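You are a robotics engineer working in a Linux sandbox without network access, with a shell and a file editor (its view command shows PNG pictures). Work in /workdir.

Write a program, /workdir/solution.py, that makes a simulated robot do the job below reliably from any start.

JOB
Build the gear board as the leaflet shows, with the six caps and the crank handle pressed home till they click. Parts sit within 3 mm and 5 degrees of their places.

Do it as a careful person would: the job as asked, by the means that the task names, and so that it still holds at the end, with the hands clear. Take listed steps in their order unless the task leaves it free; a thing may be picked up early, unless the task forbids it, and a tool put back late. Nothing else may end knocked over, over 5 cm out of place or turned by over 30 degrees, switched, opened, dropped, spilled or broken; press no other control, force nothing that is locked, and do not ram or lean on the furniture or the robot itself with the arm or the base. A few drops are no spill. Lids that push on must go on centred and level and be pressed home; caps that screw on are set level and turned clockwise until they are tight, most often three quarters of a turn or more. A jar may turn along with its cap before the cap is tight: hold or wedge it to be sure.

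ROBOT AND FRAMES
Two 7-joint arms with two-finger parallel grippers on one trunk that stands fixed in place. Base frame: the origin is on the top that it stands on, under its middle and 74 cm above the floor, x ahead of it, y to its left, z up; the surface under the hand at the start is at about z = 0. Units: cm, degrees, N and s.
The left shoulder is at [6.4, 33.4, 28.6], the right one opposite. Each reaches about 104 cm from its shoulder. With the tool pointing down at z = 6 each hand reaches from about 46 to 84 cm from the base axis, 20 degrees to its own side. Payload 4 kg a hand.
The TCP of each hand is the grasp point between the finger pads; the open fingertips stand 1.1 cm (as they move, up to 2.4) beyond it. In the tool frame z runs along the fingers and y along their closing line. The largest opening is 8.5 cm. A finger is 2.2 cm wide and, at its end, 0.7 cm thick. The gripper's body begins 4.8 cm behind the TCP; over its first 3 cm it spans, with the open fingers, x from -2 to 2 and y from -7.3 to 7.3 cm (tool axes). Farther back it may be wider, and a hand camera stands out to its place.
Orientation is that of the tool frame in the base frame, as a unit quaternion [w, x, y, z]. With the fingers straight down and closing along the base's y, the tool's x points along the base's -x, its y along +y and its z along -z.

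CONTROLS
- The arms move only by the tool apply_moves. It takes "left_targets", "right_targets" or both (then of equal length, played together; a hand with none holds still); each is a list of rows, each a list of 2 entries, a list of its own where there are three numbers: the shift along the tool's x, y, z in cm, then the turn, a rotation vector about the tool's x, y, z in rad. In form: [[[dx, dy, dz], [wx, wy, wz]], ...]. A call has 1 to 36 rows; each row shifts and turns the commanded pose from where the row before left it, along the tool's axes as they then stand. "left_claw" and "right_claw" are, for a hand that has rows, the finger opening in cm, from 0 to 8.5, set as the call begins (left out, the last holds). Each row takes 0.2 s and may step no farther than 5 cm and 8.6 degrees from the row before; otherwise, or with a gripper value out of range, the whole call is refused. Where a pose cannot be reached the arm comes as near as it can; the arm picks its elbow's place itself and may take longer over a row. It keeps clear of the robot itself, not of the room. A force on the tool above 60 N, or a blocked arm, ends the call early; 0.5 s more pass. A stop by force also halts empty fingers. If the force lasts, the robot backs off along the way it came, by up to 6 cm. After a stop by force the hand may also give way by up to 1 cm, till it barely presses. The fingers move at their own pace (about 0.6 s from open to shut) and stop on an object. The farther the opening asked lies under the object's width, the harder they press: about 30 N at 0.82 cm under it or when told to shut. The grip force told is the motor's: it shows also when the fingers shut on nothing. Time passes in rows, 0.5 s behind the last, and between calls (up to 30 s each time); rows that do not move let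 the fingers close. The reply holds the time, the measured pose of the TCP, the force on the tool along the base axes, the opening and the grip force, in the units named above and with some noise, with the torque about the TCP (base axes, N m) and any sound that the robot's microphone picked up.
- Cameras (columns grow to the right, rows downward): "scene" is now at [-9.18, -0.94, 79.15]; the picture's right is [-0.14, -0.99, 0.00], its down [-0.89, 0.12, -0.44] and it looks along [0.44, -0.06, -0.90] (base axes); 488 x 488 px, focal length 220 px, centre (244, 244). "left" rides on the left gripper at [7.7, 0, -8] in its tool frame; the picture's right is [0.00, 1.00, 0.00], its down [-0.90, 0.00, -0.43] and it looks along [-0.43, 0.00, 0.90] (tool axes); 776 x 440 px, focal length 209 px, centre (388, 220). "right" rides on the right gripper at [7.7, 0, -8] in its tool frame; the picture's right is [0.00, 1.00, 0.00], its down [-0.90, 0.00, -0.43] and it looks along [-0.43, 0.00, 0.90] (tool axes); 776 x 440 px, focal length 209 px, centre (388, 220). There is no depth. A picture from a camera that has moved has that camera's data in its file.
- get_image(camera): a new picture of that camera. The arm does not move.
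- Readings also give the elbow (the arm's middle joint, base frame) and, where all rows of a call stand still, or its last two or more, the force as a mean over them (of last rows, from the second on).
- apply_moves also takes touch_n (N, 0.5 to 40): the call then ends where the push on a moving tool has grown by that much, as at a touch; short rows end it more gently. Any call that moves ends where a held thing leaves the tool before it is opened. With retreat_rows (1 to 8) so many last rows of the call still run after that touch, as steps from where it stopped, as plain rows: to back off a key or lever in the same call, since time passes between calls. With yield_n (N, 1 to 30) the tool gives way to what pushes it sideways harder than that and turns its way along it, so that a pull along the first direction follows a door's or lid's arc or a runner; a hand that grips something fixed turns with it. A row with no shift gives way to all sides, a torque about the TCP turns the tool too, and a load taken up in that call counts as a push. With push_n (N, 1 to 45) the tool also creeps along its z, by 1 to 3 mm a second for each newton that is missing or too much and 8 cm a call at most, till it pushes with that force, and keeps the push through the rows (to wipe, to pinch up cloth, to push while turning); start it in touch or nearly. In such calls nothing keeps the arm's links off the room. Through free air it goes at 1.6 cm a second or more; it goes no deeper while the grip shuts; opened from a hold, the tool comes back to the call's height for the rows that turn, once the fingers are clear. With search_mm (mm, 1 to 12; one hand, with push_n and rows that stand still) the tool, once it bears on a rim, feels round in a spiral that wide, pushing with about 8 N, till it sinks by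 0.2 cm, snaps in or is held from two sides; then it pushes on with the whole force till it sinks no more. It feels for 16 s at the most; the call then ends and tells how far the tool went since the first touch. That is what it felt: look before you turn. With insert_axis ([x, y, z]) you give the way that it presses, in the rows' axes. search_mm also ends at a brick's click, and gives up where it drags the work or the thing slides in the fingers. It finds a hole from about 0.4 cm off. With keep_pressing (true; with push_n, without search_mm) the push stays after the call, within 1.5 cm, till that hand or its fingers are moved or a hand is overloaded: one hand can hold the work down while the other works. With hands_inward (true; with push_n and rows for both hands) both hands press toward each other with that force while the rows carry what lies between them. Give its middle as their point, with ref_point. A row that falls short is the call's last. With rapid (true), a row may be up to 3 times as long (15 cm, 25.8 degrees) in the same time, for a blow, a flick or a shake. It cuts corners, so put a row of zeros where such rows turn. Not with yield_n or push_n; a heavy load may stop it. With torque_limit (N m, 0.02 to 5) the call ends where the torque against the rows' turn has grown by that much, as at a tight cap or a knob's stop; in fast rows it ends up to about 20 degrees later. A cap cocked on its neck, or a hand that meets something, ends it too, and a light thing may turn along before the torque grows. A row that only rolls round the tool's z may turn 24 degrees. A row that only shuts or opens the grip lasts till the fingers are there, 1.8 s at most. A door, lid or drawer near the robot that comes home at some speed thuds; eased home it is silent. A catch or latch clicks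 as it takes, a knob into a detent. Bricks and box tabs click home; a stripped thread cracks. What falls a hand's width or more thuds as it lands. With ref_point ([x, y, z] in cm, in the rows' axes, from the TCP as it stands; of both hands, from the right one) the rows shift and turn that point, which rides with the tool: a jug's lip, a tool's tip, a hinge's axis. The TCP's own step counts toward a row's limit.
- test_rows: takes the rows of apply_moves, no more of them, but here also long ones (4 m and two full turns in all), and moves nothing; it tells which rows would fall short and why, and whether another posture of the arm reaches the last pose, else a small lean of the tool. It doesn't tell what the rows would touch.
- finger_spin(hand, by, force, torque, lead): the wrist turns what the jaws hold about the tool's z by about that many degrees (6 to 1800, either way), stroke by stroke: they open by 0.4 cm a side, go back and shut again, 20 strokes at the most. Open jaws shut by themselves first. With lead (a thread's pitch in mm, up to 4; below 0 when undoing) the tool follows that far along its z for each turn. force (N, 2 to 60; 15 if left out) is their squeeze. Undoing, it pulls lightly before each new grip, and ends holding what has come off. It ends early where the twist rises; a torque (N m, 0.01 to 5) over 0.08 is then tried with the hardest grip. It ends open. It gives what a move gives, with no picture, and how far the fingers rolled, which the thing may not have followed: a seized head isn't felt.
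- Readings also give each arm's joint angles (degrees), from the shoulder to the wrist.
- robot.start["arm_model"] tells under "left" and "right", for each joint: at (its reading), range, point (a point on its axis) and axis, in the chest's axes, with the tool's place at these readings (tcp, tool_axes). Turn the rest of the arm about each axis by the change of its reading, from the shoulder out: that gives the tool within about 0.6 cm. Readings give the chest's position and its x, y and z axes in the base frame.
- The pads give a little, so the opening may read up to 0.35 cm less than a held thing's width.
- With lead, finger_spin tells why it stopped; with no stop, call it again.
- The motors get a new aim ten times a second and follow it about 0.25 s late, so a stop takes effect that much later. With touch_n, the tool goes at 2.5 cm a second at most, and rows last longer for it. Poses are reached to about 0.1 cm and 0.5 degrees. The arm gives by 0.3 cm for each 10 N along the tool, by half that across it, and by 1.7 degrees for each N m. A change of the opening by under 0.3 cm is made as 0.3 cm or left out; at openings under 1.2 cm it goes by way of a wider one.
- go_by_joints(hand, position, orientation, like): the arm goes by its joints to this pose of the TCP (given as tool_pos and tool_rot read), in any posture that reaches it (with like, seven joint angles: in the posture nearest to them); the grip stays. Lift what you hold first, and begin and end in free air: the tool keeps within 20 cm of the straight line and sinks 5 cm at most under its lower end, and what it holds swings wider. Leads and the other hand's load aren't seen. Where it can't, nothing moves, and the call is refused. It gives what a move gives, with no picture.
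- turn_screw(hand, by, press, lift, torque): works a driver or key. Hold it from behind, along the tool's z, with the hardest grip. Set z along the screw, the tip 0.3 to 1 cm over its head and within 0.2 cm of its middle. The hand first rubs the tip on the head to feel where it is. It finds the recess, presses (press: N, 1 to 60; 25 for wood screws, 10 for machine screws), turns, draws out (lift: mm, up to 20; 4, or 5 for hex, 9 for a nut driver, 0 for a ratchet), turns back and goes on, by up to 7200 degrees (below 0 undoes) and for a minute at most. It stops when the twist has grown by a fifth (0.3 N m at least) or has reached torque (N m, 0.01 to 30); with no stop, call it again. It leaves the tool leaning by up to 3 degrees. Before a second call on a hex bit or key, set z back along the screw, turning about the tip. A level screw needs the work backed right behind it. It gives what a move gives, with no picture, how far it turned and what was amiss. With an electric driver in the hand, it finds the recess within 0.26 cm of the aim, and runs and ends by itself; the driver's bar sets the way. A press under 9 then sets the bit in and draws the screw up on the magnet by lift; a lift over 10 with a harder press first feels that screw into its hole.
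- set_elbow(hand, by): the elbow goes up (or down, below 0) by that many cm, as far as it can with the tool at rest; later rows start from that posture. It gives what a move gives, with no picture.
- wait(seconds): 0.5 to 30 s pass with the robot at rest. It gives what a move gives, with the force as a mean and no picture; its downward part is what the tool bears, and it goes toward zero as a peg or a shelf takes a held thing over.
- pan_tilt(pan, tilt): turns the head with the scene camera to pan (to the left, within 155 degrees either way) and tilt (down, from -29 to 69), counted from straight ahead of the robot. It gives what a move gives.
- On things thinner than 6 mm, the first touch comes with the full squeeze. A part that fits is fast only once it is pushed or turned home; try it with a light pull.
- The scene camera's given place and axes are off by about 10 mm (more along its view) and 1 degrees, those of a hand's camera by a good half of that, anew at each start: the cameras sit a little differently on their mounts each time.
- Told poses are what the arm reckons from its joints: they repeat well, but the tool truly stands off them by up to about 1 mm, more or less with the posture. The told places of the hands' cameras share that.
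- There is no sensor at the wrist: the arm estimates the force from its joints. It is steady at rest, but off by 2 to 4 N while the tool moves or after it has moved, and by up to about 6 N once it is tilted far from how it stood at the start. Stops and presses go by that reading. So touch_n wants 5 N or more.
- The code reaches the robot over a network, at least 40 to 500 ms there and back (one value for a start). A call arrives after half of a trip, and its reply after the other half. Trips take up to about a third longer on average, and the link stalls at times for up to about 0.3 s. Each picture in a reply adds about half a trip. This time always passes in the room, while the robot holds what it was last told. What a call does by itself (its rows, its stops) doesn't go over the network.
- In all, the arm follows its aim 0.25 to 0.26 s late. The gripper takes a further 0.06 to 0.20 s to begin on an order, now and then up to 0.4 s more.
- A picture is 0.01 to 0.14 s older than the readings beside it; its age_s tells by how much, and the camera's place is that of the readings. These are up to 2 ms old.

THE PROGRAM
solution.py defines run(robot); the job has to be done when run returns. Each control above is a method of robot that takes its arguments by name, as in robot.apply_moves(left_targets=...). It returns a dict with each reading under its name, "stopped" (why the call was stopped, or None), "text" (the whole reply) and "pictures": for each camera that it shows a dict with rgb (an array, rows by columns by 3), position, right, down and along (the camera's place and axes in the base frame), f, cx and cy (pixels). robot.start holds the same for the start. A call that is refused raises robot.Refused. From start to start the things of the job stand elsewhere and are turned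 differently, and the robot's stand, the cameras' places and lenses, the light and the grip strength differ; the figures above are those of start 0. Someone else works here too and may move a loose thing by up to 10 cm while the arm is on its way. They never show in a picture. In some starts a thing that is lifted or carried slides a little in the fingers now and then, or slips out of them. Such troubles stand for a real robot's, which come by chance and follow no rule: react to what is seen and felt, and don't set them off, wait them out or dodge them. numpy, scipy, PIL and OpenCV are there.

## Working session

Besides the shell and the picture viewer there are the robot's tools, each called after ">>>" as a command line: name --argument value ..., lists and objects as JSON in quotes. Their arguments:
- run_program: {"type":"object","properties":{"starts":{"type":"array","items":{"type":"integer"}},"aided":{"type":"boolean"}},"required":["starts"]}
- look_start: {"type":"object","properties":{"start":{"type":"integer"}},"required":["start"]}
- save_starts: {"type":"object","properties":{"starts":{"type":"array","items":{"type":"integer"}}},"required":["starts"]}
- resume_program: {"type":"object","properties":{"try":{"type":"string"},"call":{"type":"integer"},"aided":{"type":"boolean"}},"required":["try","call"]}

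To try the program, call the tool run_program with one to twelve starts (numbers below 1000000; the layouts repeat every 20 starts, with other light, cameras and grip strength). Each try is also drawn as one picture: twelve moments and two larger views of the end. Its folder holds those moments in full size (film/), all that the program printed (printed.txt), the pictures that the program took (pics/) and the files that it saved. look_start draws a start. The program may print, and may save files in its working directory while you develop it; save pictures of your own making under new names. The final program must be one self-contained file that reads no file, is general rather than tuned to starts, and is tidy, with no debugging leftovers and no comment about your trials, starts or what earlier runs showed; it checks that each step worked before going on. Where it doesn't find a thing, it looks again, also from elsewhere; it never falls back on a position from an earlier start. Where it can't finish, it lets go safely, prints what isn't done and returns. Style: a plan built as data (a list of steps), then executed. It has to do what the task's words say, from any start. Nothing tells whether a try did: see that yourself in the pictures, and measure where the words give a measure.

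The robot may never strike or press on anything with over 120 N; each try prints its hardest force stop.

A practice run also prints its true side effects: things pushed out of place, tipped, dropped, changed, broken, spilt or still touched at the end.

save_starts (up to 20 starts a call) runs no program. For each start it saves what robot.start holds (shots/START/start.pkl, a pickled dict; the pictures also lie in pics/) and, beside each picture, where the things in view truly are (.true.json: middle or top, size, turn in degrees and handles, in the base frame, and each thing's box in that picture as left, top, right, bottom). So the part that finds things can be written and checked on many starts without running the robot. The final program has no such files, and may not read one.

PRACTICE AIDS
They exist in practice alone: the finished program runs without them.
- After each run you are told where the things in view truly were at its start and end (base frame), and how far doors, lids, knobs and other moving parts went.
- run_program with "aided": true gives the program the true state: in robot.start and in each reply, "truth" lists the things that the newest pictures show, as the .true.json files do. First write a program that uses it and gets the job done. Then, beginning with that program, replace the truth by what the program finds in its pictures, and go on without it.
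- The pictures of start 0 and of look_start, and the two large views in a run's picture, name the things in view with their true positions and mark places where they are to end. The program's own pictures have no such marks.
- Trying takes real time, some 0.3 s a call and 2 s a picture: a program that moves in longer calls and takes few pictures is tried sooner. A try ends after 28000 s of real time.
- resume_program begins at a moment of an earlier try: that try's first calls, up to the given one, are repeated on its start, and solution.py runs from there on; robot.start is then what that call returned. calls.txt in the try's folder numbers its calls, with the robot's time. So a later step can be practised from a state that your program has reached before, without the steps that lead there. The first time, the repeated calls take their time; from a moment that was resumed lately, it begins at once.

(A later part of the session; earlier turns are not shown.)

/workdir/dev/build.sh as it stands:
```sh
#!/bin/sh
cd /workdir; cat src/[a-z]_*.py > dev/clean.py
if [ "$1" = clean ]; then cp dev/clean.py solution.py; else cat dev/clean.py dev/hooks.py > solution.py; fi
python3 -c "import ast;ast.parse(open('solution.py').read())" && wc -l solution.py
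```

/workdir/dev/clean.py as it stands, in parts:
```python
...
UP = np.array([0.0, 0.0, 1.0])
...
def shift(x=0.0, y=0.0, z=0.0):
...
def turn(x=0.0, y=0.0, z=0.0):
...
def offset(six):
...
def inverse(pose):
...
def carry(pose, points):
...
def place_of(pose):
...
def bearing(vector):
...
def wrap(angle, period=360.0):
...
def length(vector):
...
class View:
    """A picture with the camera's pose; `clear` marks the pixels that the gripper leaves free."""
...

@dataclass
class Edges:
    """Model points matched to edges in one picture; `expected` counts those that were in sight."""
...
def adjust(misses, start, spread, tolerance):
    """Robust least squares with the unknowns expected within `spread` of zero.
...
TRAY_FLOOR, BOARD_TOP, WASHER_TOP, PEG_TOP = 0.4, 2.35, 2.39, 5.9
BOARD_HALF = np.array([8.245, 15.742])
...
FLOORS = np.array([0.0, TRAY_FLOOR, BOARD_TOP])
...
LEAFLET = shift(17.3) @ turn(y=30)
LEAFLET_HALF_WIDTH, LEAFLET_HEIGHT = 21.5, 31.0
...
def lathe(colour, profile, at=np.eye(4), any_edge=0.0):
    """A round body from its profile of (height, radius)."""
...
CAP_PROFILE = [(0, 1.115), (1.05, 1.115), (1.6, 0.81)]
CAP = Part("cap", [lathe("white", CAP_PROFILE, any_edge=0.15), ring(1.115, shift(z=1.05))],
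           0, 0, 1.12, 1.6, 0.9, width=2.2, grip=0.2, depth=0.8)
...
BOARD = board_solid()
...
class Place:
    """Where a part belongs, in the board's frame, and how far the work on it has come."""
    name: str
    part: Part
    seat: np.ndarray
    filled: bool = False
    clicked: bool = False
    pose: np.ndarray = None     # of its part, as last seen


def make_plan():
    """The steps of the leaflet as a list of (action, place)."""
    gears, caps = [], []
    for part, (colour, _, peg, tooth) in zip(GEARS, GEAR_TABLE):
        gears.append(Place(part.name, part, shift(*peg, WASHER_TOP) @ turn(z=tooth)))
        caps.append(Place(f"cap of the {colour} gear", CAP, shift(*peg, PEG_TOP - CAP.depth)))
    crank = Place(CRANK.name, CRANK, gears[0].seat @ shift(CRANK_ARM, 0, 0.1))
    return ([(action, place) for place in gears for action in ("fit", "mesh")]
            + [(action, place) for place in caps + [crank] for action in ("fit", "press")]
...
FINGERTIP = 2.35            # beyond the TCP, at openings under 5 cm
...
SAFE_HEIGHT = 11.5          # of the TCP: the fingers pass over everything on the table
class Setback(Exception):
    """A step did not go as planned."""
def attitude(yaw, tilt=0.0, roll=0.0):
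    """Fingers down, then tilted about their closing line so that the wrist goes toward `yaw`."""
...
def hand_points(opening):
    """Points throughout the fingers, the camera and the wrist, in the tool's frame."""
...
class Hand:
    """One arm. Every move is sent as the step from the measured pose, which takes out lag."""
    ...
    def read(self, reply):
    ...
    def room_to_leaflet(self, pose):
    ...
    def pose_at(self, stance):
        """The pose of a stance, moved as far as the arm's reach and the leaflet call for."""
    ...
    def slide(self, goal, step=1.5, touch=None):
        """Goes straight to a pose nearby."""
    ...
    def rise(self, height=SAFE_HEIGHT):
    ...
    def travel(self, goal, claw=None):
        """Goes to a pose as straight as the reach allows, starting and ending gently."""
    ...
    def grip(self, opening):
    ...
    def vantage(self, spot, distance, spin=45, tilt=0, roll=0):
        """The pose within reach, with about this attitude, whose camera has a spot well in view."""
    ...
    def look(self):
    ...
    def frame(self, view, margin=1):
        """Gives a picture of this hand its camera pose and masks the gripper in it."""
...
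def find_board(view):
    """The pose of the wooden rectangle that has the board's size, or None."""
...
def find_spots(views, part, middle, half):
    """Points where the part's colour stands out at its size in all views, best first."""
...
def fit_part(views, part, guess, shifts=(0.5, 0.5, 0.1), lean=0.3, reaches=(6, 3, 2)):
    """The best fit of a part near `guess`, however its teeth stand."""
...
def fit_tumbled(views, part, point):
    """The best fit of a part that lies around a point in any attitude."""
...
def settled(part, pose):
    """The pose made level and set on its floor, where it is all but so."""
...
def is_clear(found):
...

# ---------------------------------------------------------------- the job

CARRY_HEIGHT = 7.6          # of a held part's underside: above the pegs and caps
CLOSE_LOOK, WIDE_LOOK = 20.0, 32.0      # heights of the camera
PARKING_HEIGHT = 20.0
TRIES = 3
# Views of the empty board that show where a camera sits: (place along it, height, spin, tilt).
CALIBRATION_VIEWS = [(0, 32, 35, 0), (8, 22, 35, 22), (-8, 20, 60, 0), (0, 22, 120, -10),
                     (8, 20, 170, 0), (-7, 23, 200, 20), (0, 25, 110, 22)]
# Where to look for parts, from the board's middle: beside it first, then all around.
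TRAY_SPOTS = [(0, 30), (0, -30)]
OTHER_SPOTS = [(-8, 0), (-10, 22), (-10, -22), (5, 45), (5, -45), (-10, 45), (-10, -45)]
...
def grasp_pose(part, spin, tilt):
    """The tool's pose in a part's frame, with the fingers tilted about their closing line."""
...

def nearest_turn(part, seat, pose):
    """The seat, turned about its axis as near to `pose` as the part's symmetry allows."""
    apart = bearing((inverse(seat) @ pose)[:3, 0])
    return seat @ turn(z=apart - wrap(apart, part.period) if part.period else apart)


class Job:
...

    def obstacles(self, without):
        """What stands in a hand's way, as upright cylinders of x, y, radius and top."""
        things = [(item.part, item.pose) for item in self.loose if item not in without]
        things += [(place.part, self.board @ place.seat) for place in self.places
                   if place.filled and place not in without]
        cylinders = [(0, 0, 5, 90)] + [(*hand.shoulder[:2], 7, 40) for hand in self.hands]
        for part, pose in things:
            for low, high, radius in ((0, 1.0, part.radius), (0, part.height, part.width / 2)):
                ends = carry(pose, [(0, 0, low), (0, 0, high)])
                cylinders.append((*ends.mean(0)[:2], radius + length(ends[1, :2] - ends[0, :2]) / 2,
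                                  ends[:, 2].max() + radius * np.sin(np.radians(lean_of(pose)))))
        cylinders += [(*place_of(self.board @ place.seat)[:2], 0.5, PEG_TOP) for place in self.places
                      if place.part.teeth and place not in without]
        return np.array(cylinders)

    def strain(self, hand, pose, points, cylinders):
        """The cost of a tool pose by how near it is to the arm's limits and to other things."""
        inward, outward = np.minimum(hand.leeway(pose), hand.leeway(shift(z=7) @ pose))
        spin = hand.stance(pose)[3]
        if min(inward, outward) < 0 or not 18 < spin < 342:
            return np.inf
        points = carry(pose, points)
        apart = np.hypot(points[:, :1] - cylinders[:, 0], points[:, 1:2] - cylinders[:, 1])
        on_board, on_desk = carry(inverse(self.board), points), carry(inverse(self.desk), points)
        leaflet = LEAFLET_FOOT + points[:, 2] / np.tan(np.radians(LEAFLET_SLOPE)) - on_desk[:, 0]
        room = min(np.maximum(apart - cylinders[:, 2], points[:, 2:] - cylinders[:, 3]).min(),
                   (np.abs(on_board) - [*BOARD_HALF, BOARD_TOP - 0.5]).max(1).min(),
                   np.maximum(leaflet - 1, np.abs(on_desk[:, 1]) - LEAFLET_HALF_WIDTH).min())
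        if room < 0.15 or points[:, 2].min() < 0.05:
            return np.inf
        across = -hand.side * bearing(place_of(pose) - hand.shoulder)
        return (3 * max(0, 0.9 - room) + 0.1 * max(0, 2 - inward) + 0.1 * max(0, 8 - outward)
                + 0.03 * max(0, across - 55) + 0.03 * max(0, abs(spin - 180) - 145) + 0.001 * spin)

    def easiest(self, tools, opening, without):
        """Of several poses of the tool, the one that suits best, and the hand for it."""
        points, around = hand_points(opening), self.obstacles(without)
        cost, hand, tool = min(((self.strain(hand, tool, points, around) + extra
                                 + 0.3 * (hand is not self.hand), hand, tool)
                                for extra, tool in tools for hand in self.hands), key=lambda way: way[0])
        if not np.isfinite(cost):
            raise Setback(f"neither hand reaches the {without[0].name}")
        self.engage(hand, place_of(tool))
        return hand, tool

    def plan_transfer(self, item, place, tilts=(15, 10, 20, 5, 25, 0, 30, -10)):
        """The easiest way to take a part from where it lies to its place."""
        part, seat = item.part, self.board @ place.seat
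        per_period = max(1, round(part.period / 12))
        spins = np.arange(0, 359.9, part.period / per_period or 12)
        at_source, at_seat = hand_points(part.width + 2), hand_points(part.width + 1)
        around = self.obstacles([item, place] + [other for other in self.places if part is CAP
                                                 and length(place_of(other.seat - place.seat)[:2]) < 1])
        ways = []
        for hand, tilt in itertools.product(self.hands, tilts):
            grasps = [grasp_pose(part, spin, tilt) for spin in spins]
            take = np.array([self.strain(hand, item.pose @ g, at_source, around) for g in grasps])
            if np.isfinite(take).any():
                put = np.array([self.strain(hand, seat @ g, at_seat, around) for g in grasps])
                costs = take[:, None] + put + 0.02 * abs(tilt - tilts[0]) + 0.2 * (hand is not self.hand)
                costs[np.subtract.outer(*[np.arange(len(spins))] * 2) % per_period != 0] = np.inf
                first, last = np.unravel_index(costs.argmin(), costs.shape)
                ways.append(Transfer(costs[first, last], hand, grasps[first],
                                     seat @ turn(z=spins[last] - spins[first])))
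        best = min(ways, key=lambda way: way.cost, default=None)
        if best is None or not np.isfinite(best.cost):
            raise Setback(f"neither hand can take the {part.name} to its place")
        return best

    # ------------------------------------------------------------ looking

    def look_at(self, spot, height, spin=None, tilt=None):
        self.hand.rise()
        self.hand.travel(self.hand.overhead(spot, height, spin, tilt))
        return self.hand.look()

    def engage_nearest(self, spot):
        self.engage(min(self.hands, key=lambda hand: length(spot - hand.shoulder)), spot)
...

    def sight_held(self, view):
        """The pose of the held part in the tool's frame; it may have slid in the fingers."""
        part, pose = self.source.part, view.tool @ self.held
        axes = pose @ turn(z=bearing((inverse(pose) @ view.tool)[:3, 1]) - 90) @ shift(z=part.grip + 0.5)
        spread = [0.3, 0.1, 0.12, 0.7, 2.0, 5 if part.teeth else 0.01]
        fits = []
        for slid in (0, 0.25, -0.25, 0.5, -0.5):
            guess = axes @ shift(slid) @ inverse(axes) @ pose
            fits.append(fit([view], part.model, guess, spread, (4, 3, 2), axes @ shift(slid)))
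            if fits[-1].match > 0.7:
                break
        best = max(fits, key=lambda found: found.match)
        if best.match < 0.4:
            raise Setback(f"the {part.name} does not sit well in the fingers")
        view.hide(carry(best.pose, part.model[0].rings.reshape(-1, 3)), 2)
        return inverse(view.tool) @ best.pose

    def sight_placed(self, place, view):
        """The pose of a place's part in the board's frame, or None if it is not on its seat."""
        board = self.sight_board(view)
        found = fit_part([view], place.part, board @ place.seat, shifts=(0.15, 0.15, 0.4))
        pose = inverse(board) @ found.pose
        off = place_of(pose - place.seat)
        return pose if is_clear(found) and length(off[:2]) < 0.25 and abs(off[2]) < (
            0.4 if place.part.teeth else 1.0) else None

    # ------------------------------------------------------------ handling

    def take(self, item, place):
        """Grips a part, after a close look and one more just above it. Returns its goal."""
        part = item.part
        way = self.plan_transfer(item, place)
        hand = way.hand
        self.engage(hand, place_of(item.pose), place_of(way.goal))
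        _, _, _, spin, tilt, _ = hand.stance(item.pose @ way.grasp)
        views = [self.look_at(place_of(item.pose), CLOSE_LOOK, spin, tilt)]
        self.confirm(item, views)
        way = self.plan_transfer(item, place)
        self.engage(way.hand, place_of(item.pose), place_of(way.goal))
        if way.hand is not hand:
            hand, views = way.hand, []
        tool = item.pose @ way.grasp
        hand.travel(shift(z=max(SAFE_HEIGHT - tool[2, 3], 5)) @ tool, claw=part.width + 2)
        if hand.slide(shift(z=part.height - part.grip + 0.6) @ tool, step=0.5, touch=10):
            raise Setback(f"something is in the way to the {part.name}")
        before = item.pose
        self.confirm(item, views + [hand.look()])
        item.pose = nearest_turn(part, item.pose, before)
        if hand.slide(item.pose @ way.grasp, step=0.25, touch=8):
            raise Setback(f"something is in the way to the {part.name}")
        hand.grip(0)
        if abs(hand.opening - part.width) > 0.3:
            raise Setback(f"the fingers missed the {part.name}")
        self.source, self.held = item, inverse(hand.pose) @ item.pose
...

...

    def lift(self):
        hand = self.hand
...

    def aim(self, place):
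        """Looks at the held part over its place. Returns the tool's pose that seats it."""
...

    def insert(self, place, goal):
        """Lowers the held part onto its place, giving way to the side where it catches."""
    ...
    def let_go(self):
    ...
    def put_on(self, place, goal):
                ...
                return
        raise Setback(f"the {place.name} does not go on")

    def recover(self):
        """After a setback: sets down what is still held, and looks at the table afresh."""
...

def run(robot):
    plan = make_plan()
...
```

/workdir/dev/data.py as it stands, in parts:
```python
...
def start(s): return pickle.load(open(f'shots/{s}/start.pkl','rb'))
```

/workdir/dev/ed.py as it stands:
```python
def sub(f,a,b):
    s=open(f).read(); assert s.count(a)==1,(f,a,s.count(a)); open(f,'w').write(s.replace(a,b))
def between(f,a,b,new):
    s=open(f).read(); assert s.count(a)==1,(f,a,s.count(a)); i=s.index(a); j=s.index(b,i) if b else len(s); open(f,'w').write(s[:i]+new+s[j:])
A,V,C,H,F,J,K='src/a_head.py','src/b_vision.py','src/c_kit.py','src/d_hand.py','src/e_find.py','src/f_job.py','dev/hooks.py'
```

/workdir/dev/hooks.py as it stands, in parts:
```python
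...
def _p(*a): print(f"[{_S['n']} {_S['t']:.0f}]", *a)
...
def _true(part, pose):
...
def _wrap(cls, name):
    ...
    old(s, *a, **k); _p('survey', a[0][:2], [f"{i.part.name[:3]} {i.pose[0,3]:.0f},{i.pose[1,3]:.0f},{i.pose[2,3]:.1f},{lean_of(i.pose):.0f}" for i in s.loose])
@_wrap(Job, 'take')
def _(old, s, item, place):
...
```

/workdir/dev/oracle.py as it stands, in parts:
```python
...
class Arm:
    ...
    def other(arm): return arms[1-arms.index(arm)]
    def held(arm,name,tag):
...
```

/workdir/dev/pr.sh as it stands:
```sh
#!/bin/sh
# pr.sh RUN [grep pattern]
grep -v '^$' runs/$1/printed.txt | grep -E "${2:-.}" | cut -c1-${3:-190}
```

```bash
cd /workdir && cat > src/f_desk.py <<'E'
# ---------------------------------------------------------------- knowing the desk

CLOSE_LOOK, WIDE_LOOK = 19.0, 33.0      # distances of the camera
PARKING_HEIGHT = 20.0
# Views of the empty board that show where a camera sits: (place along it, distance, spin, tilt).
CALIBRATION_VIEWS = [(0, 32, 35, 0), (8, 22, 35, 22), (-8, 20, 60, 0), (0, 22, 120, -10),
                     (8, 20, 170, 0), (-7, 23, 200, 20), (0, 25, 110, 22)]
# Where to look for parts, from the board's middle: beside it first, then all around.
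TRAY_SPOTS = [(1, -31), (1, 31)]
OTHER_SPOTS = [(0, 10), (0, -10)] + [(x, y) for y in (10, -10, 30, -30, 48, -48) for x in (10, -12)]
SURVEY_RADIUS = 14.5


@dataclass(eq=False)
class Loose:
    part: Part
    pose: np.ndarray


def nearest_turn(part, seat, pose):
    """The seat, turned about its axis as near to `pose` as the part's symmetry allows."""
    apart = bearing((inverse(seat) @ pose)[:3, 0])
    return seat @ turn(z=apart - wrap(apart, part.period) if part.period else apart)


class Desk:
    """Looks at the board and the parts, and keeps track of where they are."""

    def __init__(self, robot, places):
        self.robot, self.places = robot, places
        self.hands = [Hand(robot, "left"), Hand(robot, "right")]
        self.hand = self.hands[0]       # the one at work
        self.board = self.layout = None     # the board's pose, now and as it was first set out
        self.loose = []

    def prepare(self):
        self.board = self.search_board()
        self.note_layout()
        for hand in self.hands[::-1]:
            self.stand_aside(hand)
        for hand in self.hands:
            self.calibrate(hand)
        self.note_layout()
        for spot in TRAY_SPOTS:
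            self.survey(carry(self.layout, [*spot, 0]))

    def note_layout(self):
        self.layout = self.board
        for hand in self.hands:
            hand.leaflet = self.layout @ LEAFLET

    # ------------------------------------------------------------ the two hands

    def stand_aside(self, hand, *spots):
        """Takes a hand out to its own side, well away from the board and the given spots."""
        if self.board is not None:
            spots += (place_of(self.board) + [0, 4 * hand.side, 0],)
        out = max([abs(hand.shoulder[1])] + [hand.side * spot[1] + 34 for spot in spots])
        _, y, z = place_of(hand.pose)
        if hand.side * y < out - 4 or z < PARKING_HEIGHT - 2:
            hand.rise()
            stance = np.array([hand.shoulder[0] + 25, hand.side * out, PARKING_HEIGHT, 45, 0, 0])
            hand.travel(hand.pose_at(stance), claw=4.5)

    def engage(self, hand, *spots):
        """Makes `hand` the one at work and gets the other out of its way."""
        self.stand_aside(next(other for other in self.hands if other is not hand), *spots)
        self.hand = hand
        hand.rise()

    def engage_near(self, spot):
        """Keeps the hand at work on, unless the spot is far easier for the other."""
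        self.engage(min(self.hands, key=lambda hand: max(42, length((spot - hand.shoulder)[:2]))
                        + 10 * (hand is not self.hand)), spot)

    def look_at(self, spot, distance, spin=45, tilt=0, roll=0):
        self.hand.rise()
        self.hand.travel(self.hand.vantage(spot, distance, spin, tilt, roll))
        return self.hand.look()

    # ------------------------------------------------------------ the board

    def search_board(self):
        """The board's rough pose: with the head as it stands, then turned, then from the hands."""
        pan, tilt = self.robot.start["head pan, tilt"]
        for turned in (None, 0, 30, -30):
            if turned is not None:
                for hand in self.hands:
                    self.stand_aside(hand)
                self.robot.pan_tilt(pan=pan + turned, tilt=tilt)
            board = find_board(View(self.robot.get_image(camera="scene")["pictures"]["scene"]))
            if board is not None:
                return board
        for hand in self.hands:
            board = find_board(hand.look())
            if board is not None:
                return board
        raise Setback("the board is not to be seen")

    def calibrate(self, hand):
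        """Finds how the hand's camera sits, and the table's height, from views of the board."""
        for _ in range(3):
            self.engage(hand, place_of(self.board))
            views = [self.look_at(carry(self.board, [0, along, BOARD_TOP]), *attitude_)
                     for along, *attitude_ in CALIBRATION_VIEWS]
            mount, board = hand.mount, self.board
            self.adjust_camera(hand, views, [BOARD], 25, (40, 20, 10, 4, 2))
            self.board = max((self.board @ turn(z=way) for way in (0, 180)), key=lambda pose: sum(
                fit([view], self.board_model(), pose, [0.2] * 6, (3,)).support for view in views))
            if self.adjust_camera(hand, views, self.board_model(), 2, (3, 2)) > 0.55:
                hand.table, self.board[2, 3] = self.board[2, 3], 0.0
                hand.pose = shift(z=-hand.table) @ hand.pose
                return
            hand.mount, self.board = mount, board
            self.stand_aside(hand)
            self.board = self.search_board()
        raise Setback(f"the {hand.name} camera does not show the board clearly")

    def adjust_camera(self, hand, views, model, margin, reaches):
        """Fits the camera's mount and the board to all views. Returns the share that agrees."""
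        edges = [fit([hand.frame(view, margin)], model, self.board, [2, 2, 1, 1, 1, 2], reaches).edges[0]
                 for view in views]

        def poses(values):
            return hand.mount @ offset(values[:6]), self.board @ shift(*values[6:9]) @ turn(z=values[9])

        def misses(values):
            mount, board = poses(values)
            return np.concatenate([e.misses(board, e.view.tool @ mount) for e in edges])

        values = np.zeros(10)
        for tolerance in (40, 10, 3, 1.5):
            values, _ = adjust(misses, values, [1] * 6 + [3, 3, 0.2, 3], tolerance)
        agreeing = (np.abs(misses(values)) < 1.2).sum() / sum(e.expected for e in edges)
        hand.mount, self.board = poses(values)
        for view in views:
            hand.frame(view)
        return agreeing

    def board_model(self):
        """The board's outline and, for each peg, its washer, its end or its cap."""
        model = [BOARD]
        for wheel, cap in zip(self.places[:6], self.places[6:]):
            if cap.filled:
                model.append(lathe("white", CAP_PROFILE, cap.seat))
            elif wheel.filled:
                model.append(lathe("wood", [(-0.1, 0.5), (0.7, 0.5), (0.8, 0.4)], cap.seat))
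            else:
                model.append(lathe("white", [(-0.05, 1.02), (0, 1.02)], wheel.seat))
        return model

    def sight_board(self, view):
        """The board's pose as this picture shows it, with the arm's own small errors in it."""
        for reaches in ((5, 3, 2), (30, 15, 6, 3, 2)):
            found = fit([view], self.board_model(), self.board, [1, 1, 0.08, 0.15, 0.15, 1], reaches)
            if found.match > 0.45 and found.doubt[:2].max() < 0.1:
                self.board = shift(*place_of(found.pose)[:2]) @ turn(z=bearing(found.pose[:3, 0]))
                return found.pose
        raise Setback("the board is not where it was")

    def sight_placed(self, place, view):
        """The pose of a place's part in the board's frame, or None if it is not on its peg."""
        board = self.sight_board(view)
        found = max((fit_part([view], place.part, board @ place.seat @ shift(z=raised), (0.1, 0.1, 0.4))
                     for raised in (0, 0.9)), key=lambda found: found.match)
        pose = inverse(board) @ found.pose
        off = place_of(pose - place.seat)
        return pose if is_clear(found) and length(off[:2]) < 0.25 and -0.5 < off[2] < 1.4 else None

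    def check(self, place):
        """Looks at a place, if need be twice, and tells whether its part is on it."""
        spot = place_of(self.board @ place.seat)
        self.engage_near(spot)
        spin = np.clip(self.hand.stance(self.hand.pose)[3], 30, 330)
        for tilt, roll in ((15, 0), (10, 15)):
            place.pose = self.sight_placed(place, self.look_at(spot, CLOSE_LOOK - 3, spin, tilt, roll))
            if place.filled:
                return True
        place.clicked = False
        return False

    # ------------------------------------------------------------ the loose parts

    def is_spoken_for(self, part, point, view):
        """Whether what shows at a point is the leaflet's print or belongs to the board."""
        eye, end = carry(inverse(self.hand.leaflet), [place_of(view.pose), point])
        _, across, up = eye + (end - eye) * eye[0] / (eye[0] - end[0])
        if eye[0] < 0 < end[0] + 0.5 and abs(across) < LEAFLET_HALF_WIDTH and up < LEAFLET_HEIGHT:
            return True
        on_board = carry(inverse(self.board), point)
        return not part.teeth and any(length((on_board - place_of(place.seat))[:2]) < 1.2
                                      for place in self.places if place.filled == (place.part is CAP))

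    def missing(self, part):
        """How many parts of this kind are neither on their places nor known to lie somewhere."""
        return (sum(place.part is part and not place.filled for place in self.places)
                - sum(item.part is part for item in self.loose))

    def note(self, part, pose):
        middle = carry(pose, part.waist * UP)
        self.loose = [item for item in self.loose if item.part is not part
                      or part is CAP and length(carry(item.pose, part.waist * UP) - middle) > 1.2]
        self.loose.append(Loose(part, settled(part, pose)))

    def survey(self, spot, sought=None):
        """Notes the parts that stand around a spot; looks closer where `sought` may have tumbled."""
        self.engage_near(spot)
        views = [self.look_at(spot, WIDE_LOOK, roll=roll) for roll in (-12, 12)]
        self.loose = [item for item in self.loose
                      if length((place_of(item.pose) - spot)[:2]) > SURVEY_RADIUS - 3]
        doubtful = []
        for part in dict.fromkeys(place.part for place in self.places if not place.filled):
            points = [point for point in find_spots(views, part, spot, SURVEY_RADIUS)
                      if not self.is_spoken_for(part, point, views[0])]
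            for point in points[:10 if part is CAP else 2]:
                found = fit_part(views, part, shift(*point - part.waist * UP), [0.5] * 3, reaches=(4, 3, 2))
                if is_clear(found) and np.abs(FLOORS - found.pose[2, 3]).min() < 0.5:
                    self.note(part, found.pose)
                elif part is sought:
                    doubtful.append(point)
        for point in doubtful[:3]:
            if self.missing(sought) > 0:
                self.examine(sought, point)

    def examine(self, part, point):
        """Looks at a point from three sides and notes the part there, however it lies."""
        self.engage_near(point)
        views = [self.look_at(point, CLOSE_LOOK, 45, tilt, roll)
                 for tilt, roll in ((0, 25), (30, 0), (0, -25))]
        for point in find_spots(views, part, point, 2.5)[:1]:
            found = fit_tumbled(views, part, point)
            if is_clear(found):
                self.note(part, found.pose)

    def find_loose(self, part):
        """The nearest loose part of this kind. Where one is missing, looks all over the table."""
        for spot in TRAY_SPOTS + OTHER_SPOTS:
            if self.missing(part) > 0:
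                self.survey(carry(self.layout, [*spot, 0]), part)
        known = [item for item in self.loose if item.part is part]
        if not known:
            raise Setback(f"no {part.name} is to be found")
        return min(known, key=lambda item: length(place_of(item.pose - self.board)))

    def confirm(self, item, view):
        """Refits a loose part in a fresh picture; forgets it if it has gone."""
        found = fit_part([view], item.part, item.pose, (0.5, 0.5, 0.05), reaches=(8, 4, 2, 2))
        if not is_clear(found):
            self.loose.remove(item)
            raise Setback(f"the {item.part.name} is no longer where it was")
        item.pose = settled(item.part, nearest_turn(item.part, found.pose, item.pose))


E
python3 - <<'E'
import sys,os; sys.path.insert(0,'dev')
from ed import *
old=open(J).read()
def grab(a,b): i=old.index(a); return old[i:old.index(b,i)]
new='''# ---------------------------------------------------------------- the job

CARRY_HEIGHT = 7.6          # of a held part's underside: above the pegs and caps
TRIES = 5
# Shifts along and across the fingers to try, in turn, where a part does not go on.
TRIAL_SHIFTS = [(0, 0), (0, 0), (0.12, 0), (-0.12, 0), (0, 0.12), (0, -0.12), (0.25, 0), (-0.25, 0)]
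# Ever firmer presses: the force that ends each, and its step, which adds to that force.
PRESSES = [(16, 0.1), (28, 0.1), (40, 0.1), (40, 0.22)]


'''+grab("@dataclass\nclass Transfer","def nearest_turn(")+'''def pressing_pose(spin, tilt):
    """The tool's pose that sets the shut fingertips, or their lower edge, on the origin."""
    return attitude(spin, tilt) @ shift(1.0 * np.sign(tilt), 0, -FINGERTIP)


class Job(Desk):
    """Carries out the steps of the plan."""

    def __init__(self, robot, plan):
        super().__init__(robot, list(dict.fromkeys(place for _, place in plan)))
        self.source = self.held = None  # the part in the hand: where it lay, its pose in the tool

    # ------------------------------------------------------------ keeping clear

    def stacked_on(self, place):
        """A place and the other one on the same peg."""
        return [other for other in self.places if length(place_of(other.seat - place.seat)[:2]) < 1]

'''+grab("    def obstacles(","    # ------------------------------------------------------------ looking")+'''    # ------------------------------------------------------------ handling

    def take(self, item, place):
        """Grips a part, after a close look and one more just above it. Returns its goal."""
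        part = item.part
        way = self.plan_transfer(item, place)
        hand = way.hand
        self.engage(hand, place_of(item.pose), place_of(way.goal))
        _, _, _, spin, tilt, _ = hand.stance(item.pose @ way.grasp)
        self.confirm(item, self.look_at(place_of(item.pose), CLOSE_LOOK, spin, min(tilt, 20)))
        above = item.pose @ shift(z=part.height - part.grip + 0.6) @ way.grasp
        hand.travel(shift(z=max(SAFE_HEIGHT - above[2, 3], 1.5)) @ above, claw=part.width + 2)
        if hand.slide(above, step=0.5, touch=10):
            raise Setback(f"something is in the way to the {part.name}")
        self.confirm(item, hand.look())
        if hand.slide(item.pose @ way.grasp, step=0.25, touch=8):
            raise Setback(f"something is in the way to the {part.name}")
        hand.grip(0)
        if abs(hand.opening - part.width) > 0.3:
            raise Setback(f"the fingers missed the {part.name}")
        self.source, self.held = item, inverse(hand.pose) @ item.pose
        self.held[1, 3] -= carry(self.held, (part.grip + 0.5) * UP)[1]
        self.loose.remove(item)
        return way.goal

'''+grab("    def lift(","    def aim(")+grab("    def sight_held(","    def sight_placed(")+grab("    def aim(","    def recover(")+'''    def put_back(self):
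        hand = self.hand
        self.lift()
        tool = self.source.pose @ inverse(self.held)
        hand.travel(shift(z=CARRY_HEIGHT - self.source.pose[2, 3]) @ tool)
        hand.slide(shift(z=1.2) @ tool, touch=8)
        hand.slide(shift(z=-0.6) @ tool, step=0.12, touch=5)
        self.let_go()

    def release(self):
        """Sets down what is still held, and opens the fingers."""
        hand = self.hand
        hand.grip(None)
        if self.source and hand.opening > self.source.part.width - 0.4:
            self.put_back()
        self.source = self.held = None
        hand.grip(max(hand.opening, 4.5))

    def recover(self, place):
        """After a setback: frees the hand and looks at the work afresh."""
        self.release()
        spot = place_of(self.hand.pose) * [1, 1, 0]
        if not self.check(place):
            self.survey(spot, place.part)

    # ------------------------------------------------------------ the steps

    def fit(self, place):
        """Fetches a part and puts it on its place."""
        if not place.filled:
            self.put_on(place, self.take(self.find_loose(place.part), place))
            if not self.check(place):
                raise Setback(f"the {place.name} is not on its seat")

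    def mesh(self, place):
        """Turns a gear on its peg till it is down and its teeth stand as the leaflet shows."""
        self.fit(place)
        part = place.part
        raised, turned = place.errors()
        if raised < 0.5 and abs(turned) < 2.0:
            return
        found = place.seat @ shift(z=raised * (raised > 0.5)) @ turn(z=turned)
        hand, tool = self.easiest([(0.02 * abs(tilt - 15), self.board @ found @ grasp_pose(part, spin, tilt))
                                   for spin in range(0, 360, 12) for tilt in (0, 15, 25)],
                                  part.width + 1.2, place)
        grasp = inverse(self.board @ found) @ tool
        hand.travel(shift(z=SAFE_HEIGHT - tool[2, 3]) @ tool, claw=part.width + 1.2)
        board = self.sight_board(hand.look())
        if hand.slide(board @ found @ grasp, step=0.3, touch=8):
            raise Setback(f"something is in the way to the {part.name}")
        hand.grip(part.width - 0.3)
        seat = board @ place.seat
        hand.slide(seat @ turn(z=-turned) @ inverse(seat) @ hand.pose, step=0.1)
        if raised > 0.5:
            hand.slide(shift(z=-raised - 0.3) @ hand.pose, step=0.12, touch=5)
        hand.grip(part.width + 1.2)
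        if not self.check(place) or place.errors()[0] > 0.5 or abs(place.errors()[1]) > 2.5:
            raise Setback(f"the {part.name} does not mesh")

    def press(self, place):
        """Presses a cap or the crank handle with shut fingertips, ever harder till it clicks."""
        self.fit(place)
        if place.clicked:
            return
        top = self.board @ shift(*place_of(place.pose)[:2], place.seat[2, 3] + place.part.height)
        hand, tool = self.easiest([(0.03 * tilt + 0.5 * (tilt > 0), top @ pressing_pose(spin, tilt))
                                   for spin in range(0, 360, 15) for tilt in (0, 10, 15, 20, 25)], 0, place)
        hand.travel(shift(z=max(SAFE_HEIGHT - tool[2, 3], 1.5)) @ tool, claw=0)
        hand.slide(shift(z=1.0) @ tool, step=0.5)
        hand.slide(shift(z=0.8) @ tool)
        hand.sounds.clear()
        for force, step in PRESSES:
            hand.slide(shift(z=-2.8) @ hand.pose, step=step, touch=force)
            if hand.sounds:
                break
        is_down = abs(hand.pose[2, 3] - tool[2, 3]) < 0.3
        hand.rise()
        hand.grip(4.5)
        place.clicked = hand.sounds[-1] != "pop" if hand.sounds else is_down
        if not place.clicked:
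            raise Setback(f"the {place.name} has not clicked")

    def inspect(self, place):
        """A last look at a place; whatever has come amiss there is put right."""
        self.check(place)
        (self.mesh if place.part.teeth else self.press)(place)

    def perform(self, action, place):
        """Carries out a step; after a setback it takes stock and tries again."""
        for attempt in range(TRIES):
            try:
                if attempt:
                    self.recover(place)
                return getattr(self, action)(place)
            except Setback as setback:
                print(f"{action} {place.name}: {setback}")
        raise Setback(f"{action} {place.name} has failed {TRIES} times")

    def withdraw(self):
        """Frees the hands and takes them clear of the work."""
        for move in [self.release] + [lambda hand=hand: self.stand_aside(hand) for hand in self.hands]:
            try:
                move()
            except (Setback, self.robot.Refused) as why:
                print(f"While withdrawing: {why}")


'''+old[old.index("def run(robot)"):]
os.remove(J); J='src/g_job.py'; open(J,'w').write(new)
sub('dev/ed.py',"A,V,C,H,F,J,K=","D='src/f_desk.py'\nA,V,C,H,F,J,K="); sub('dev/ed.py','f_job','g_job')
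between(J,"        on_board, on_desk = carry(","        if room < 0.15",'''        over_board = np.abs(carry(inverse(self.board), points)) - [*BOARD_HALF, BOARD_TOP - 0.5]
        room = min(np.maximum(apart - cylinders[:, 2], points[:, 2:] - cylinders[:, 3]).min(),
                   over_board.max(1).min(), hand.room_to_leaflet(pose) - 1)
''')
sub(J,"+ 0.03 * max(0, across - 55)","+ 0.04 * max(0, across - 45)")
sub(J,"""self.obstacles([item, place] + [other for other in self.places if part is CAP
                                                 and length(place_of(other.seat - place.seat)[:2]) < 1])""","self.obstacles([item] + self.stacked_on(place))")
sub(J,"def easiest(self, tools, opening, without):","def easiest(self, tools, opening, place):")
sub(J,"hand_points(opening), self.obstacles(without)","hand_points(opening), self.obstacles(self.stacked_on(place))")
sub(J,"{without[0].name}","{place.name}")
sub(C,"    filled: bool = False\n","")
sub(C,"    pose: np.ndarray = None     # of its part, as last seen\n",'''    pose: np.ndarray = None     # of its part, as last seen

    @property
    def filled(self):
        return self.pose is not None

    def errors(self):
        """By how much a gear stands too high, and by how much it is turned."""
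        off = inverse(self.seat) @ self.pose
        return off[2, 3], wrap(bearing(off[:3, 0]), self.part.period)
''')
sub(K,"@_wrap(Job, 'take')","""@_wrap(Job, 'examine')
def _(old, s, part, pt):
    old(s, part, pt); i = s.loose[-1] if s.loose else None; _p('examine', part.name, pt, i and (i.part.name, i.pose[:3,3], i.pose[:3,2], _true(i.part, i.pose)))
@_wrap(Job, 'take')""")
E
dev/build.sh; python3 -m pyflakes dev/clean.py 2>&1 | head; python3 -c "
import sys; sys.path.insert(0,'dev')
from clean import *
print(carry(pressing_pose(0,20),[[1.1,0,FINGERTIP],[-1.1,0,FINGERTIP],[0,0,-30]]))"
```

```text
1324 solution.py
python3.13: No module named pyflakes
[[-1.9733545   0.          0.7182423 ]
 [ 0.09396926  0.         -0.03420201]
 [10.12465902  0.         30.74107643]]
```

>>> run_program --starts '[3,5]' --aided true

```text
start 3: the program ran to its end; ended at 814 s after 400 calls; force stops 0; side effects: none; picture: runs/011_start3/film.png
truly, at the start (base frame, cm): gear board middle [22.9, -17.0, 3.0], turned -90.0 degrees; blue gear middle [31.1, 10.1, 1.7], turned -88.0 degrees; yellow gear middle [31.2, 21.3, 1.7], turned -51.0 degrees; green gear middle [32.5, -41.5, 1.7], turned -16.0 degrees; red gear middle [19.1, 8.6, 1.7], turned 23.0 degrees; purple gear middle [19.5, -41.3, 1.7], turned 58.0 degrees; orange gear middle [19.2, 20.2, 1.7], turned 97.0 degrees; peg cap middle [17.3, -49.0, 1.2], turned -135.0 degrees; peg cap middle [17.3, -54.8, 1.2], turned -135.0 degrees; peg cap middle [22.9, -49.0, 1.2], turned -135.0 degrees; peg cap middle [22.9, -54.8, 1.2], turned -135.0 degrees; peg cap middle [28.5, -49.0, 1.2], turned -135.0 degrees; peg cap middle [28.5, -54.8, 1.2], turned -135.0 degrees; crank handle middle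 [34.0, -54.5, 3.3], turned -135.0 degrees; leaflet middle [50.0, -17.0, 13.3], turned -90.0 degrees; grey cap tray middle [25.5, -47.5, 0.8], turned -90.0 degrees
truly, at the end (base frame, cm): gear board middle [22.9, -16.9, 3.0], turned -90.0 degrees; blue gear middle [20.7, -7.2, 3.7], turned 171.0 degrees; yellow gear middle [25.2, -11.2, 3.7], turned -131.0 degrees; green gear middle [22.8, -15.8, 3.7], turned 24.0 degrees; red gear middle [26.3, -20.1, 3.7], turned 19.0 degrees; purple gear middle [22.2, -22.7, 3.7], turned 107.0 degrees; orange gear middle [20.6, -27.5, 3.7], turned -22.0 degrees; peg cap middle [22.8, -15.7, 5.9], turned -26.0 degrees; peg cap middle [20.6, -27.6, 5.9], turned -46.0 degrees; peg cap middle [20.7, -7.1, 5.9], turned -61.0 degrees; peg cap middle [26.3, -20.1, 5.9], turned -51.0 degrees; peg cap middle [25.2, -11.2, 5.9], turned -76.0 degrees; peg cap middle [22.2, -22.7, 5.9], turned -64.0 degrees; crank handle middle [18.2, -6.7, 5.2], turned -145.0 degrees; grey cap tray middle [25.5, -47.5, 0.8], turned -90.0 degrees; grey gear tray middle [24.9, 14.8, 0.7], turned -88.0 degrees
truly, parts that move: swing speed dial turns from 0 (shut) to 120 (open) degrees: 0 at the start, 0 to 0 on the way, 0 at the end

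start 5: the program ran to its end; ended at 422 s after 187 calls; force stops 0; side effects: none; picture: runs/011_start5/film.png
truly, at the start (base frame, cm): gear board middle [26.4, -13.4, 3.0], turned -90.0 degrees; blue gear middle [35.3, 14.5, 1.7], turned -84.0 degrees; yellow gear middle [34.7, 25.7, 1.7], turned -47.0 degrees; green gear middle [36.0, -38.0, 1.7], turned -16.0 degrees; red gear middle [23.5, 12.2, 1.7], turned 27.0 degrees; purple gear middle [23.0, -37.7, 1.7], turned 58.0 degrees; orange gear middle [22.8, 23.8, 1.7], turned 101.0 degrees; peg cap middle [20.8, -45.5, 1.2], turned -135.0 degrees; peg cap middle [20.8, -51.3, 1.2], turned -135.0 degrees; peg cap middle [26.4, -45.5, 1.2], turned -135.0 degrees; peg cap middle [26.4, -51.3, 1.2], turned -135.0 degrees; peg cap middle [32.0, -45.5, 1.2], turned -135.0 degrees; peg cap middle [32.0, -51.3, 1.2], turned -135.0 degrees; crank handle middle [37.5, -51.0, 3.3], turned -135.0 degrees; leaflet middle [53.8, -13.4, 13.3], turned -91.0 degrees; grey cap tray middle [29.0, -44.0, 0.8], turned -90.0 degrees
truly, at the end (base frame, cm): gear board middle [26.4, -13.4, 3.0], turned -90.0 degrees; blue gear middle [24.2, -3.6, 3.7], turned 170.0 degrees; yellow gear middle [28.8, -7.8, 3.7], turned 52.0 degrees; green gear middle [26.4, -12.2, 3.7], turned 24.0 degrees; red gear middle [29.8, -16.6, 3.7], turned 19.0 degrees; purple gear middle [25.7, -19.1, 3.7], turned 26.0 degrees; orange gear middle [22.8, 23.8, 1.7], turned 101.0 degrees; peg cap middle [20.8, -45.5, 1.2], turned -135.0 degrees; peg cap middle [26.4, -45.5, 1.2], turned -135.0 degrees; peg cap middle [32.0, -45.5, 1.2], turned -135.0 degrees; grey cap tray middle [29.0, -44.0, 0.8], turned -90.0 degrees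; leaflet middle [53.8, -13.4, 13.3], turned -91.0 degrees; grey gear tray middle [28.8, 18.8, 0.7], turned -84.0 degrees; swing speed dial middle [66.1, 70.4, -2.8], turned to 0.0 degrees (shut 0.0, open 120.0)
truly, parts that move: swing speed dial turns from 0 (shut) to 120 (open) degrees: 0 at the start, 0 to 0 on the way, 0 at the end
```

```bash
cd /workdir; dev/pr.sh 011_start3 'press|!|^[a-zA-Z ]|survey|exam|TOOK|placed' 170 | awk '!/placed/ || /None/ || /crank/'; echo; dev/pr.sh 011_start5 | tail -42
```

```text
[36 81] survey [ 23.87 -47.97] ['gre 32,-42,0.4,0', 'pur 19,-41,0.4,0', 'cap 28,-49,0.4,0', 'cap 23,-49,0.4,0', 'cap 28,-55,0.4,0', 'cap 17,-49,0.4,0', 'cap 17,-55,0.4,0'
[42 98] survey [23.95 14.03] ['gre 32,-42,0.4,0', 'pur 19,-41,0.4,0', 'cap 28,-49,0.4,0', 'cap 23,-49,0.4,0', 'cap 28,-55,0.4,0', 'cap 17,-49,0.4,0', 'cap 17,-55,0.4,0', 
[51 124] TOOK blue gear left [ 31.  10. 110.  15.] -> [21. -7. 36. 15.] 2.52 err [0.02 0.02 0.  ] 0.1 tilt 0
[72 166] TOOK yellow gear left [31. 22. 74. 20.] -> [ 26. -11.  37.  20.] 2.48 err [0.11 0.06 0.  ] 0.1 tilt 0
[92 209] TOOK green gear right [ 33. -41.  62.  15.] -> [ 23. -16.  38.  15.] 2.52 err [-0.05  0.07  0.  ] -0.2 tilt 0
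[112 247] TOOK red gear right [19.  9. 34. 15.] -> [ 26. -20.  69.  15.] 2.52 err [-0.05  0.02  0.  ] 0.2 tilt 0
[141 300] TOOK purple gear right [ 20. -41.  34.  30.] -> [ 23. -22.  19.  30.] 2.52 err [-0.01 -0.1   0.  ] -0.1 tilt 0
[161 340] TOOK orange gear right [ 18.  20. 108.  30.] -> [ 21. -27.  43.  30.] 2.52 err [-0.04 -0.17  0.  ] 0.1 tilt 0
[180 378] TOOK cap of the blue gear right [ 23. -49.  67.  15.] -> [21. -7. 35. 15.] 2.16 err [-0.04  0.08  0.  ] 0.0 tilt 0
[198 420]    ! ['heard: snap']
[200 423]   press left 16:6.63/2 True
[208 440] TOOK cap of the yellow gear right [ 29. -49.  59.  15.] -> [ 25. -11.  35.  15.] 2.16 err [-0.02 -0.03  0.  ] 0.0 tilt 0
[225 469]    ! ['heard: snap']
[227 472]   press right 16:6.71/5 True
[234 488] TOOK cap of the green gear right [ 18. -49.  30.  20.] -> [ 23. -15.  38.  20.] 2.16 err [0.05 0.08 0.  ] 0.0 tilt 0
[250 516]    ! ['heard: snap']
[252 518]   press right 16:6.77/5 True
[259 534] TOOK cap of the red gear right [ 23. -55.  40.  15.] -> [ 26. -20.  39.  15.] 2.2 err [-0.04  0.09  0.  ] 0.0 tilt 0
[276 563]    ! ['heard: snap']
[278 566]   press right 16:6.89/2 28:6.76/5 True
[285 581] TOOK cap of the purple gear right [ 29. -55.  44.  20.] -> [ 22. -22.  39.  20.] 2.2 err [ 0.05 -0.04  0.  ] 0.0 tilt 0
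[309 618]    ! ['heard: snap']
[311 621]   press right 16:6.94/4 28:6.82/7 True
[318 637] TOOK cap of the orange gear right [ 18. -55.  38.  30.] -> [ 21. -27.  38.  30.] 2.16 err [-0.03 -0.02  0.  ] 0.0 tilt 0
[335 675]    ! ['heard: snap']
[337 678]   press left 16:6.60/4 True
[342 691] survey [ 23.87 -47.97] ['cra 34,-54,0.6,0']
[349 703] TOOK crank handle right [ 34. -55.  38.  15.] -> [ 18.  -7. 285.  15.] 1.76 err [-0.01 -0.01 -0.05] 0.0 tilt 0
[362 733]   placed crank handle [ 0.05 -0.03  0.1 ] 0.0 err [-0.01 -0.08 -0.06] 0.0 tilt 0 False
[368 761]    ! ['heard: snap']
[370 764]   press left 16:7.72/4 True
[397 804]   placed crank handle [ 0.04 -0.02  0.14] 0.0 err [-0.02 -0.04  0.08] 0.0 tilt 0 True
The gear board is built.

[54 129]   insert [0.02,0.03,3.84] 5[,0.02,-0.01,-0.12]
[58 134]   placed blue gear [-0.04 -0.01 -0.02] -0.1 err [-0.   -0.02 -0.03] -0.1 tilt 0 False
[65 151] TOOK yellow gear left [35. 26. 45. 15.] -> [ 29.  -8. 189.  15.] 2.48 err [-0.06  0.05  0.  ] -0.4 tilt 0
fit yellow gear: stopped in row 6 (left hand): the held thing left the tool; the commanded pose is now the measured one
[70 161]   placed yellow gear None False
[72 163]   placed yellow gear None False
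[76 172] survey [34.84 25.77] ['gre 36,-38,0.4,0', 'pur 23,-38,0.4,0', 'red 23,12,0.4,0', 'yel 35,25,0.4,0', 'ora 23,24,0.4,0']
[83 188] TOOK yellow gear left [35. 25. 51. 15.] -> [ 29.  -8. 189.  15.] 2.48 err [-0.04  0.06  0.  ] -0.3 tilt 0
[87 197]   aim held [-0.12  0.02  0.16] rot [ 0.  -0.3 -1. ] m 0.84 board m 0.89 n 260 d [-0.08 -0.01] z -0.01 err [ 0.    0.01 -0.15] 0.4 tilt 0
[92 211]   insert [-0.05,-0.04,3.8,] 5x[,0.04,-0.03,-0.16]
[96 216]   placed yellow gear [ 0.02 -0.02  0.17] 6.2 err [-0.01 -0.04  0.16] -0.3 tilt 0 False
[106 243]   placed yellow gear [-0.01 -0.02  0.18] 2.0 err [-0.02  0.04  0.17] -0.6 tilt 0 False
[113 259] TOOK green gear right [ 36. -38.  53.  15.] -> [ 26. -12.  38.  15.] 2.53 err [-0.02 -0.04  0.  ] -0.2 tilt 0
[117 266]   aim held [-0.04  0.02  0.01] rot [-0.1  0.  -0.3] m 0.93 board m 0.89 n 188 d [-0.01 -0.01] z -0.05 err [ 0.04 -0.02 -0.1 ] -0.2 tilt 0
[121 278]   insert [0.02,0.02,3.8,] 5[0.03,0.04,0.04]
[125 284]   placed green gear [0.02 0.04 0.09] -0.2 err [-0.   -0.01  0.08] -0.3 tilt 0 False
[133 302] TOOK red gear right [23. 12. 42. 15.] -> [ 30. -16.  68.  15.] 2.53 err [0. 0. 0.] -0.1 tilt 0
[137 309]   aim held [-0.01  0.04  0.01] rot [ 0.3 -0.1 -0.2] m 0.90 board m 0.81 n 152 d [0.04 0.  ] z 0.02 err [-0.  -0.1 -0. ] 0.6 tilt 0
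[141 321]   insert [-0.08,-0.03,3.82] 5[-0.05,0.05,-0.02]
[145 326]   placed red gear [-0.01  0.06  0.09] -0.0 err [0.01 0.   0.08] -0.5 tilt 0 False
[152 341] TOOK purple gear right [ 23. -37.  59.  25.] -> [ 26. -19. 338.  25.] 2.53 err [-0.06 -0.1   0.  ] 0.0 tilt 0
[157 360]   aim held [-0.01  0.02 -0.04] rot [ 0.1 -0.5  0.3] m 0.93 board m 0.95 n 218 d [-0.03  0.03] z -0.02 err [-0.1  -0.03  0.02] -0.5 tilt 0
[161 372]   insert [-0.02,-0.02,3.8,] 5[-0.04,0.04,0.09]
[165 377]   placed purple gear [-0.04  0.03  0.09] -0.2 err [-0.01 -0.07  0.08] 0.4 tilt 0 False
[167 387]    ! ["right hand out of reach, approached as far as the arm can: row 34 (row 34: the arm would meet the robot's body; short by 1.0 cm and 4.0 degrees)"]
[168 388]    ! ["right hand out of reach, approached as far as the arm can: row 1 (row 1: the arm would meet the robot's body; short by 0.8 cm and 4.0 degrees)"]
fit orange gear: the right hand fell short of its goal
[172 396]   placed orange gear None False
[174 399]   placed orange gear None False
[175 403]    ! ["right hand out of reach, approached as far as the arm can: row 6 (row 6: the arm would meet the robot's body; short by 0.8 cm and 1.0 degrees)"]
fit orange gear: the right hand fell short of its goal
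[178 407]    ! ["right hand out of reach, approached as far as the arm can: row 3 (row 3: the arm would meet the robot's body; short by 1.1 cm and 4.0 degrees)"]
fit orange gear: the right hand fell short of its goal
[181 411]    ! ["right hand out of reach, approached as far as the arm can: row 2 (row 2: the arm would meet the robot's body; short by 0.7 cm and 3.0 degrees)"]
fit orange gear: the right hand fell short of its goal
[184 415]    ! ["right hand out of reach, approached as far as the arm can: row 2 (row 2: the arm would meet the robot's body; short by 0.7 cm and 3.0 degrees)"]
fit orange gear: the right hand fell short of its goal
Stopped: fit orange gear has failed 5 times
Not done: fit orange gear, mesh orange gear, fit cap of the blue gear, press cap of the blue gear, fit cap of the yellow gear, press cap of the yellow gear, fit cap of the green gear, press 
[187 422]    ! ['right hand out of reach, approached as far as the arm can: row 18 (row 18: joint 6, 7 at its end (1 is at the shoulder); short by 0.4 cm and 2.0 degre']
While withdrawing: the right hand fell short of its goal
[187 422] cpu 12
```

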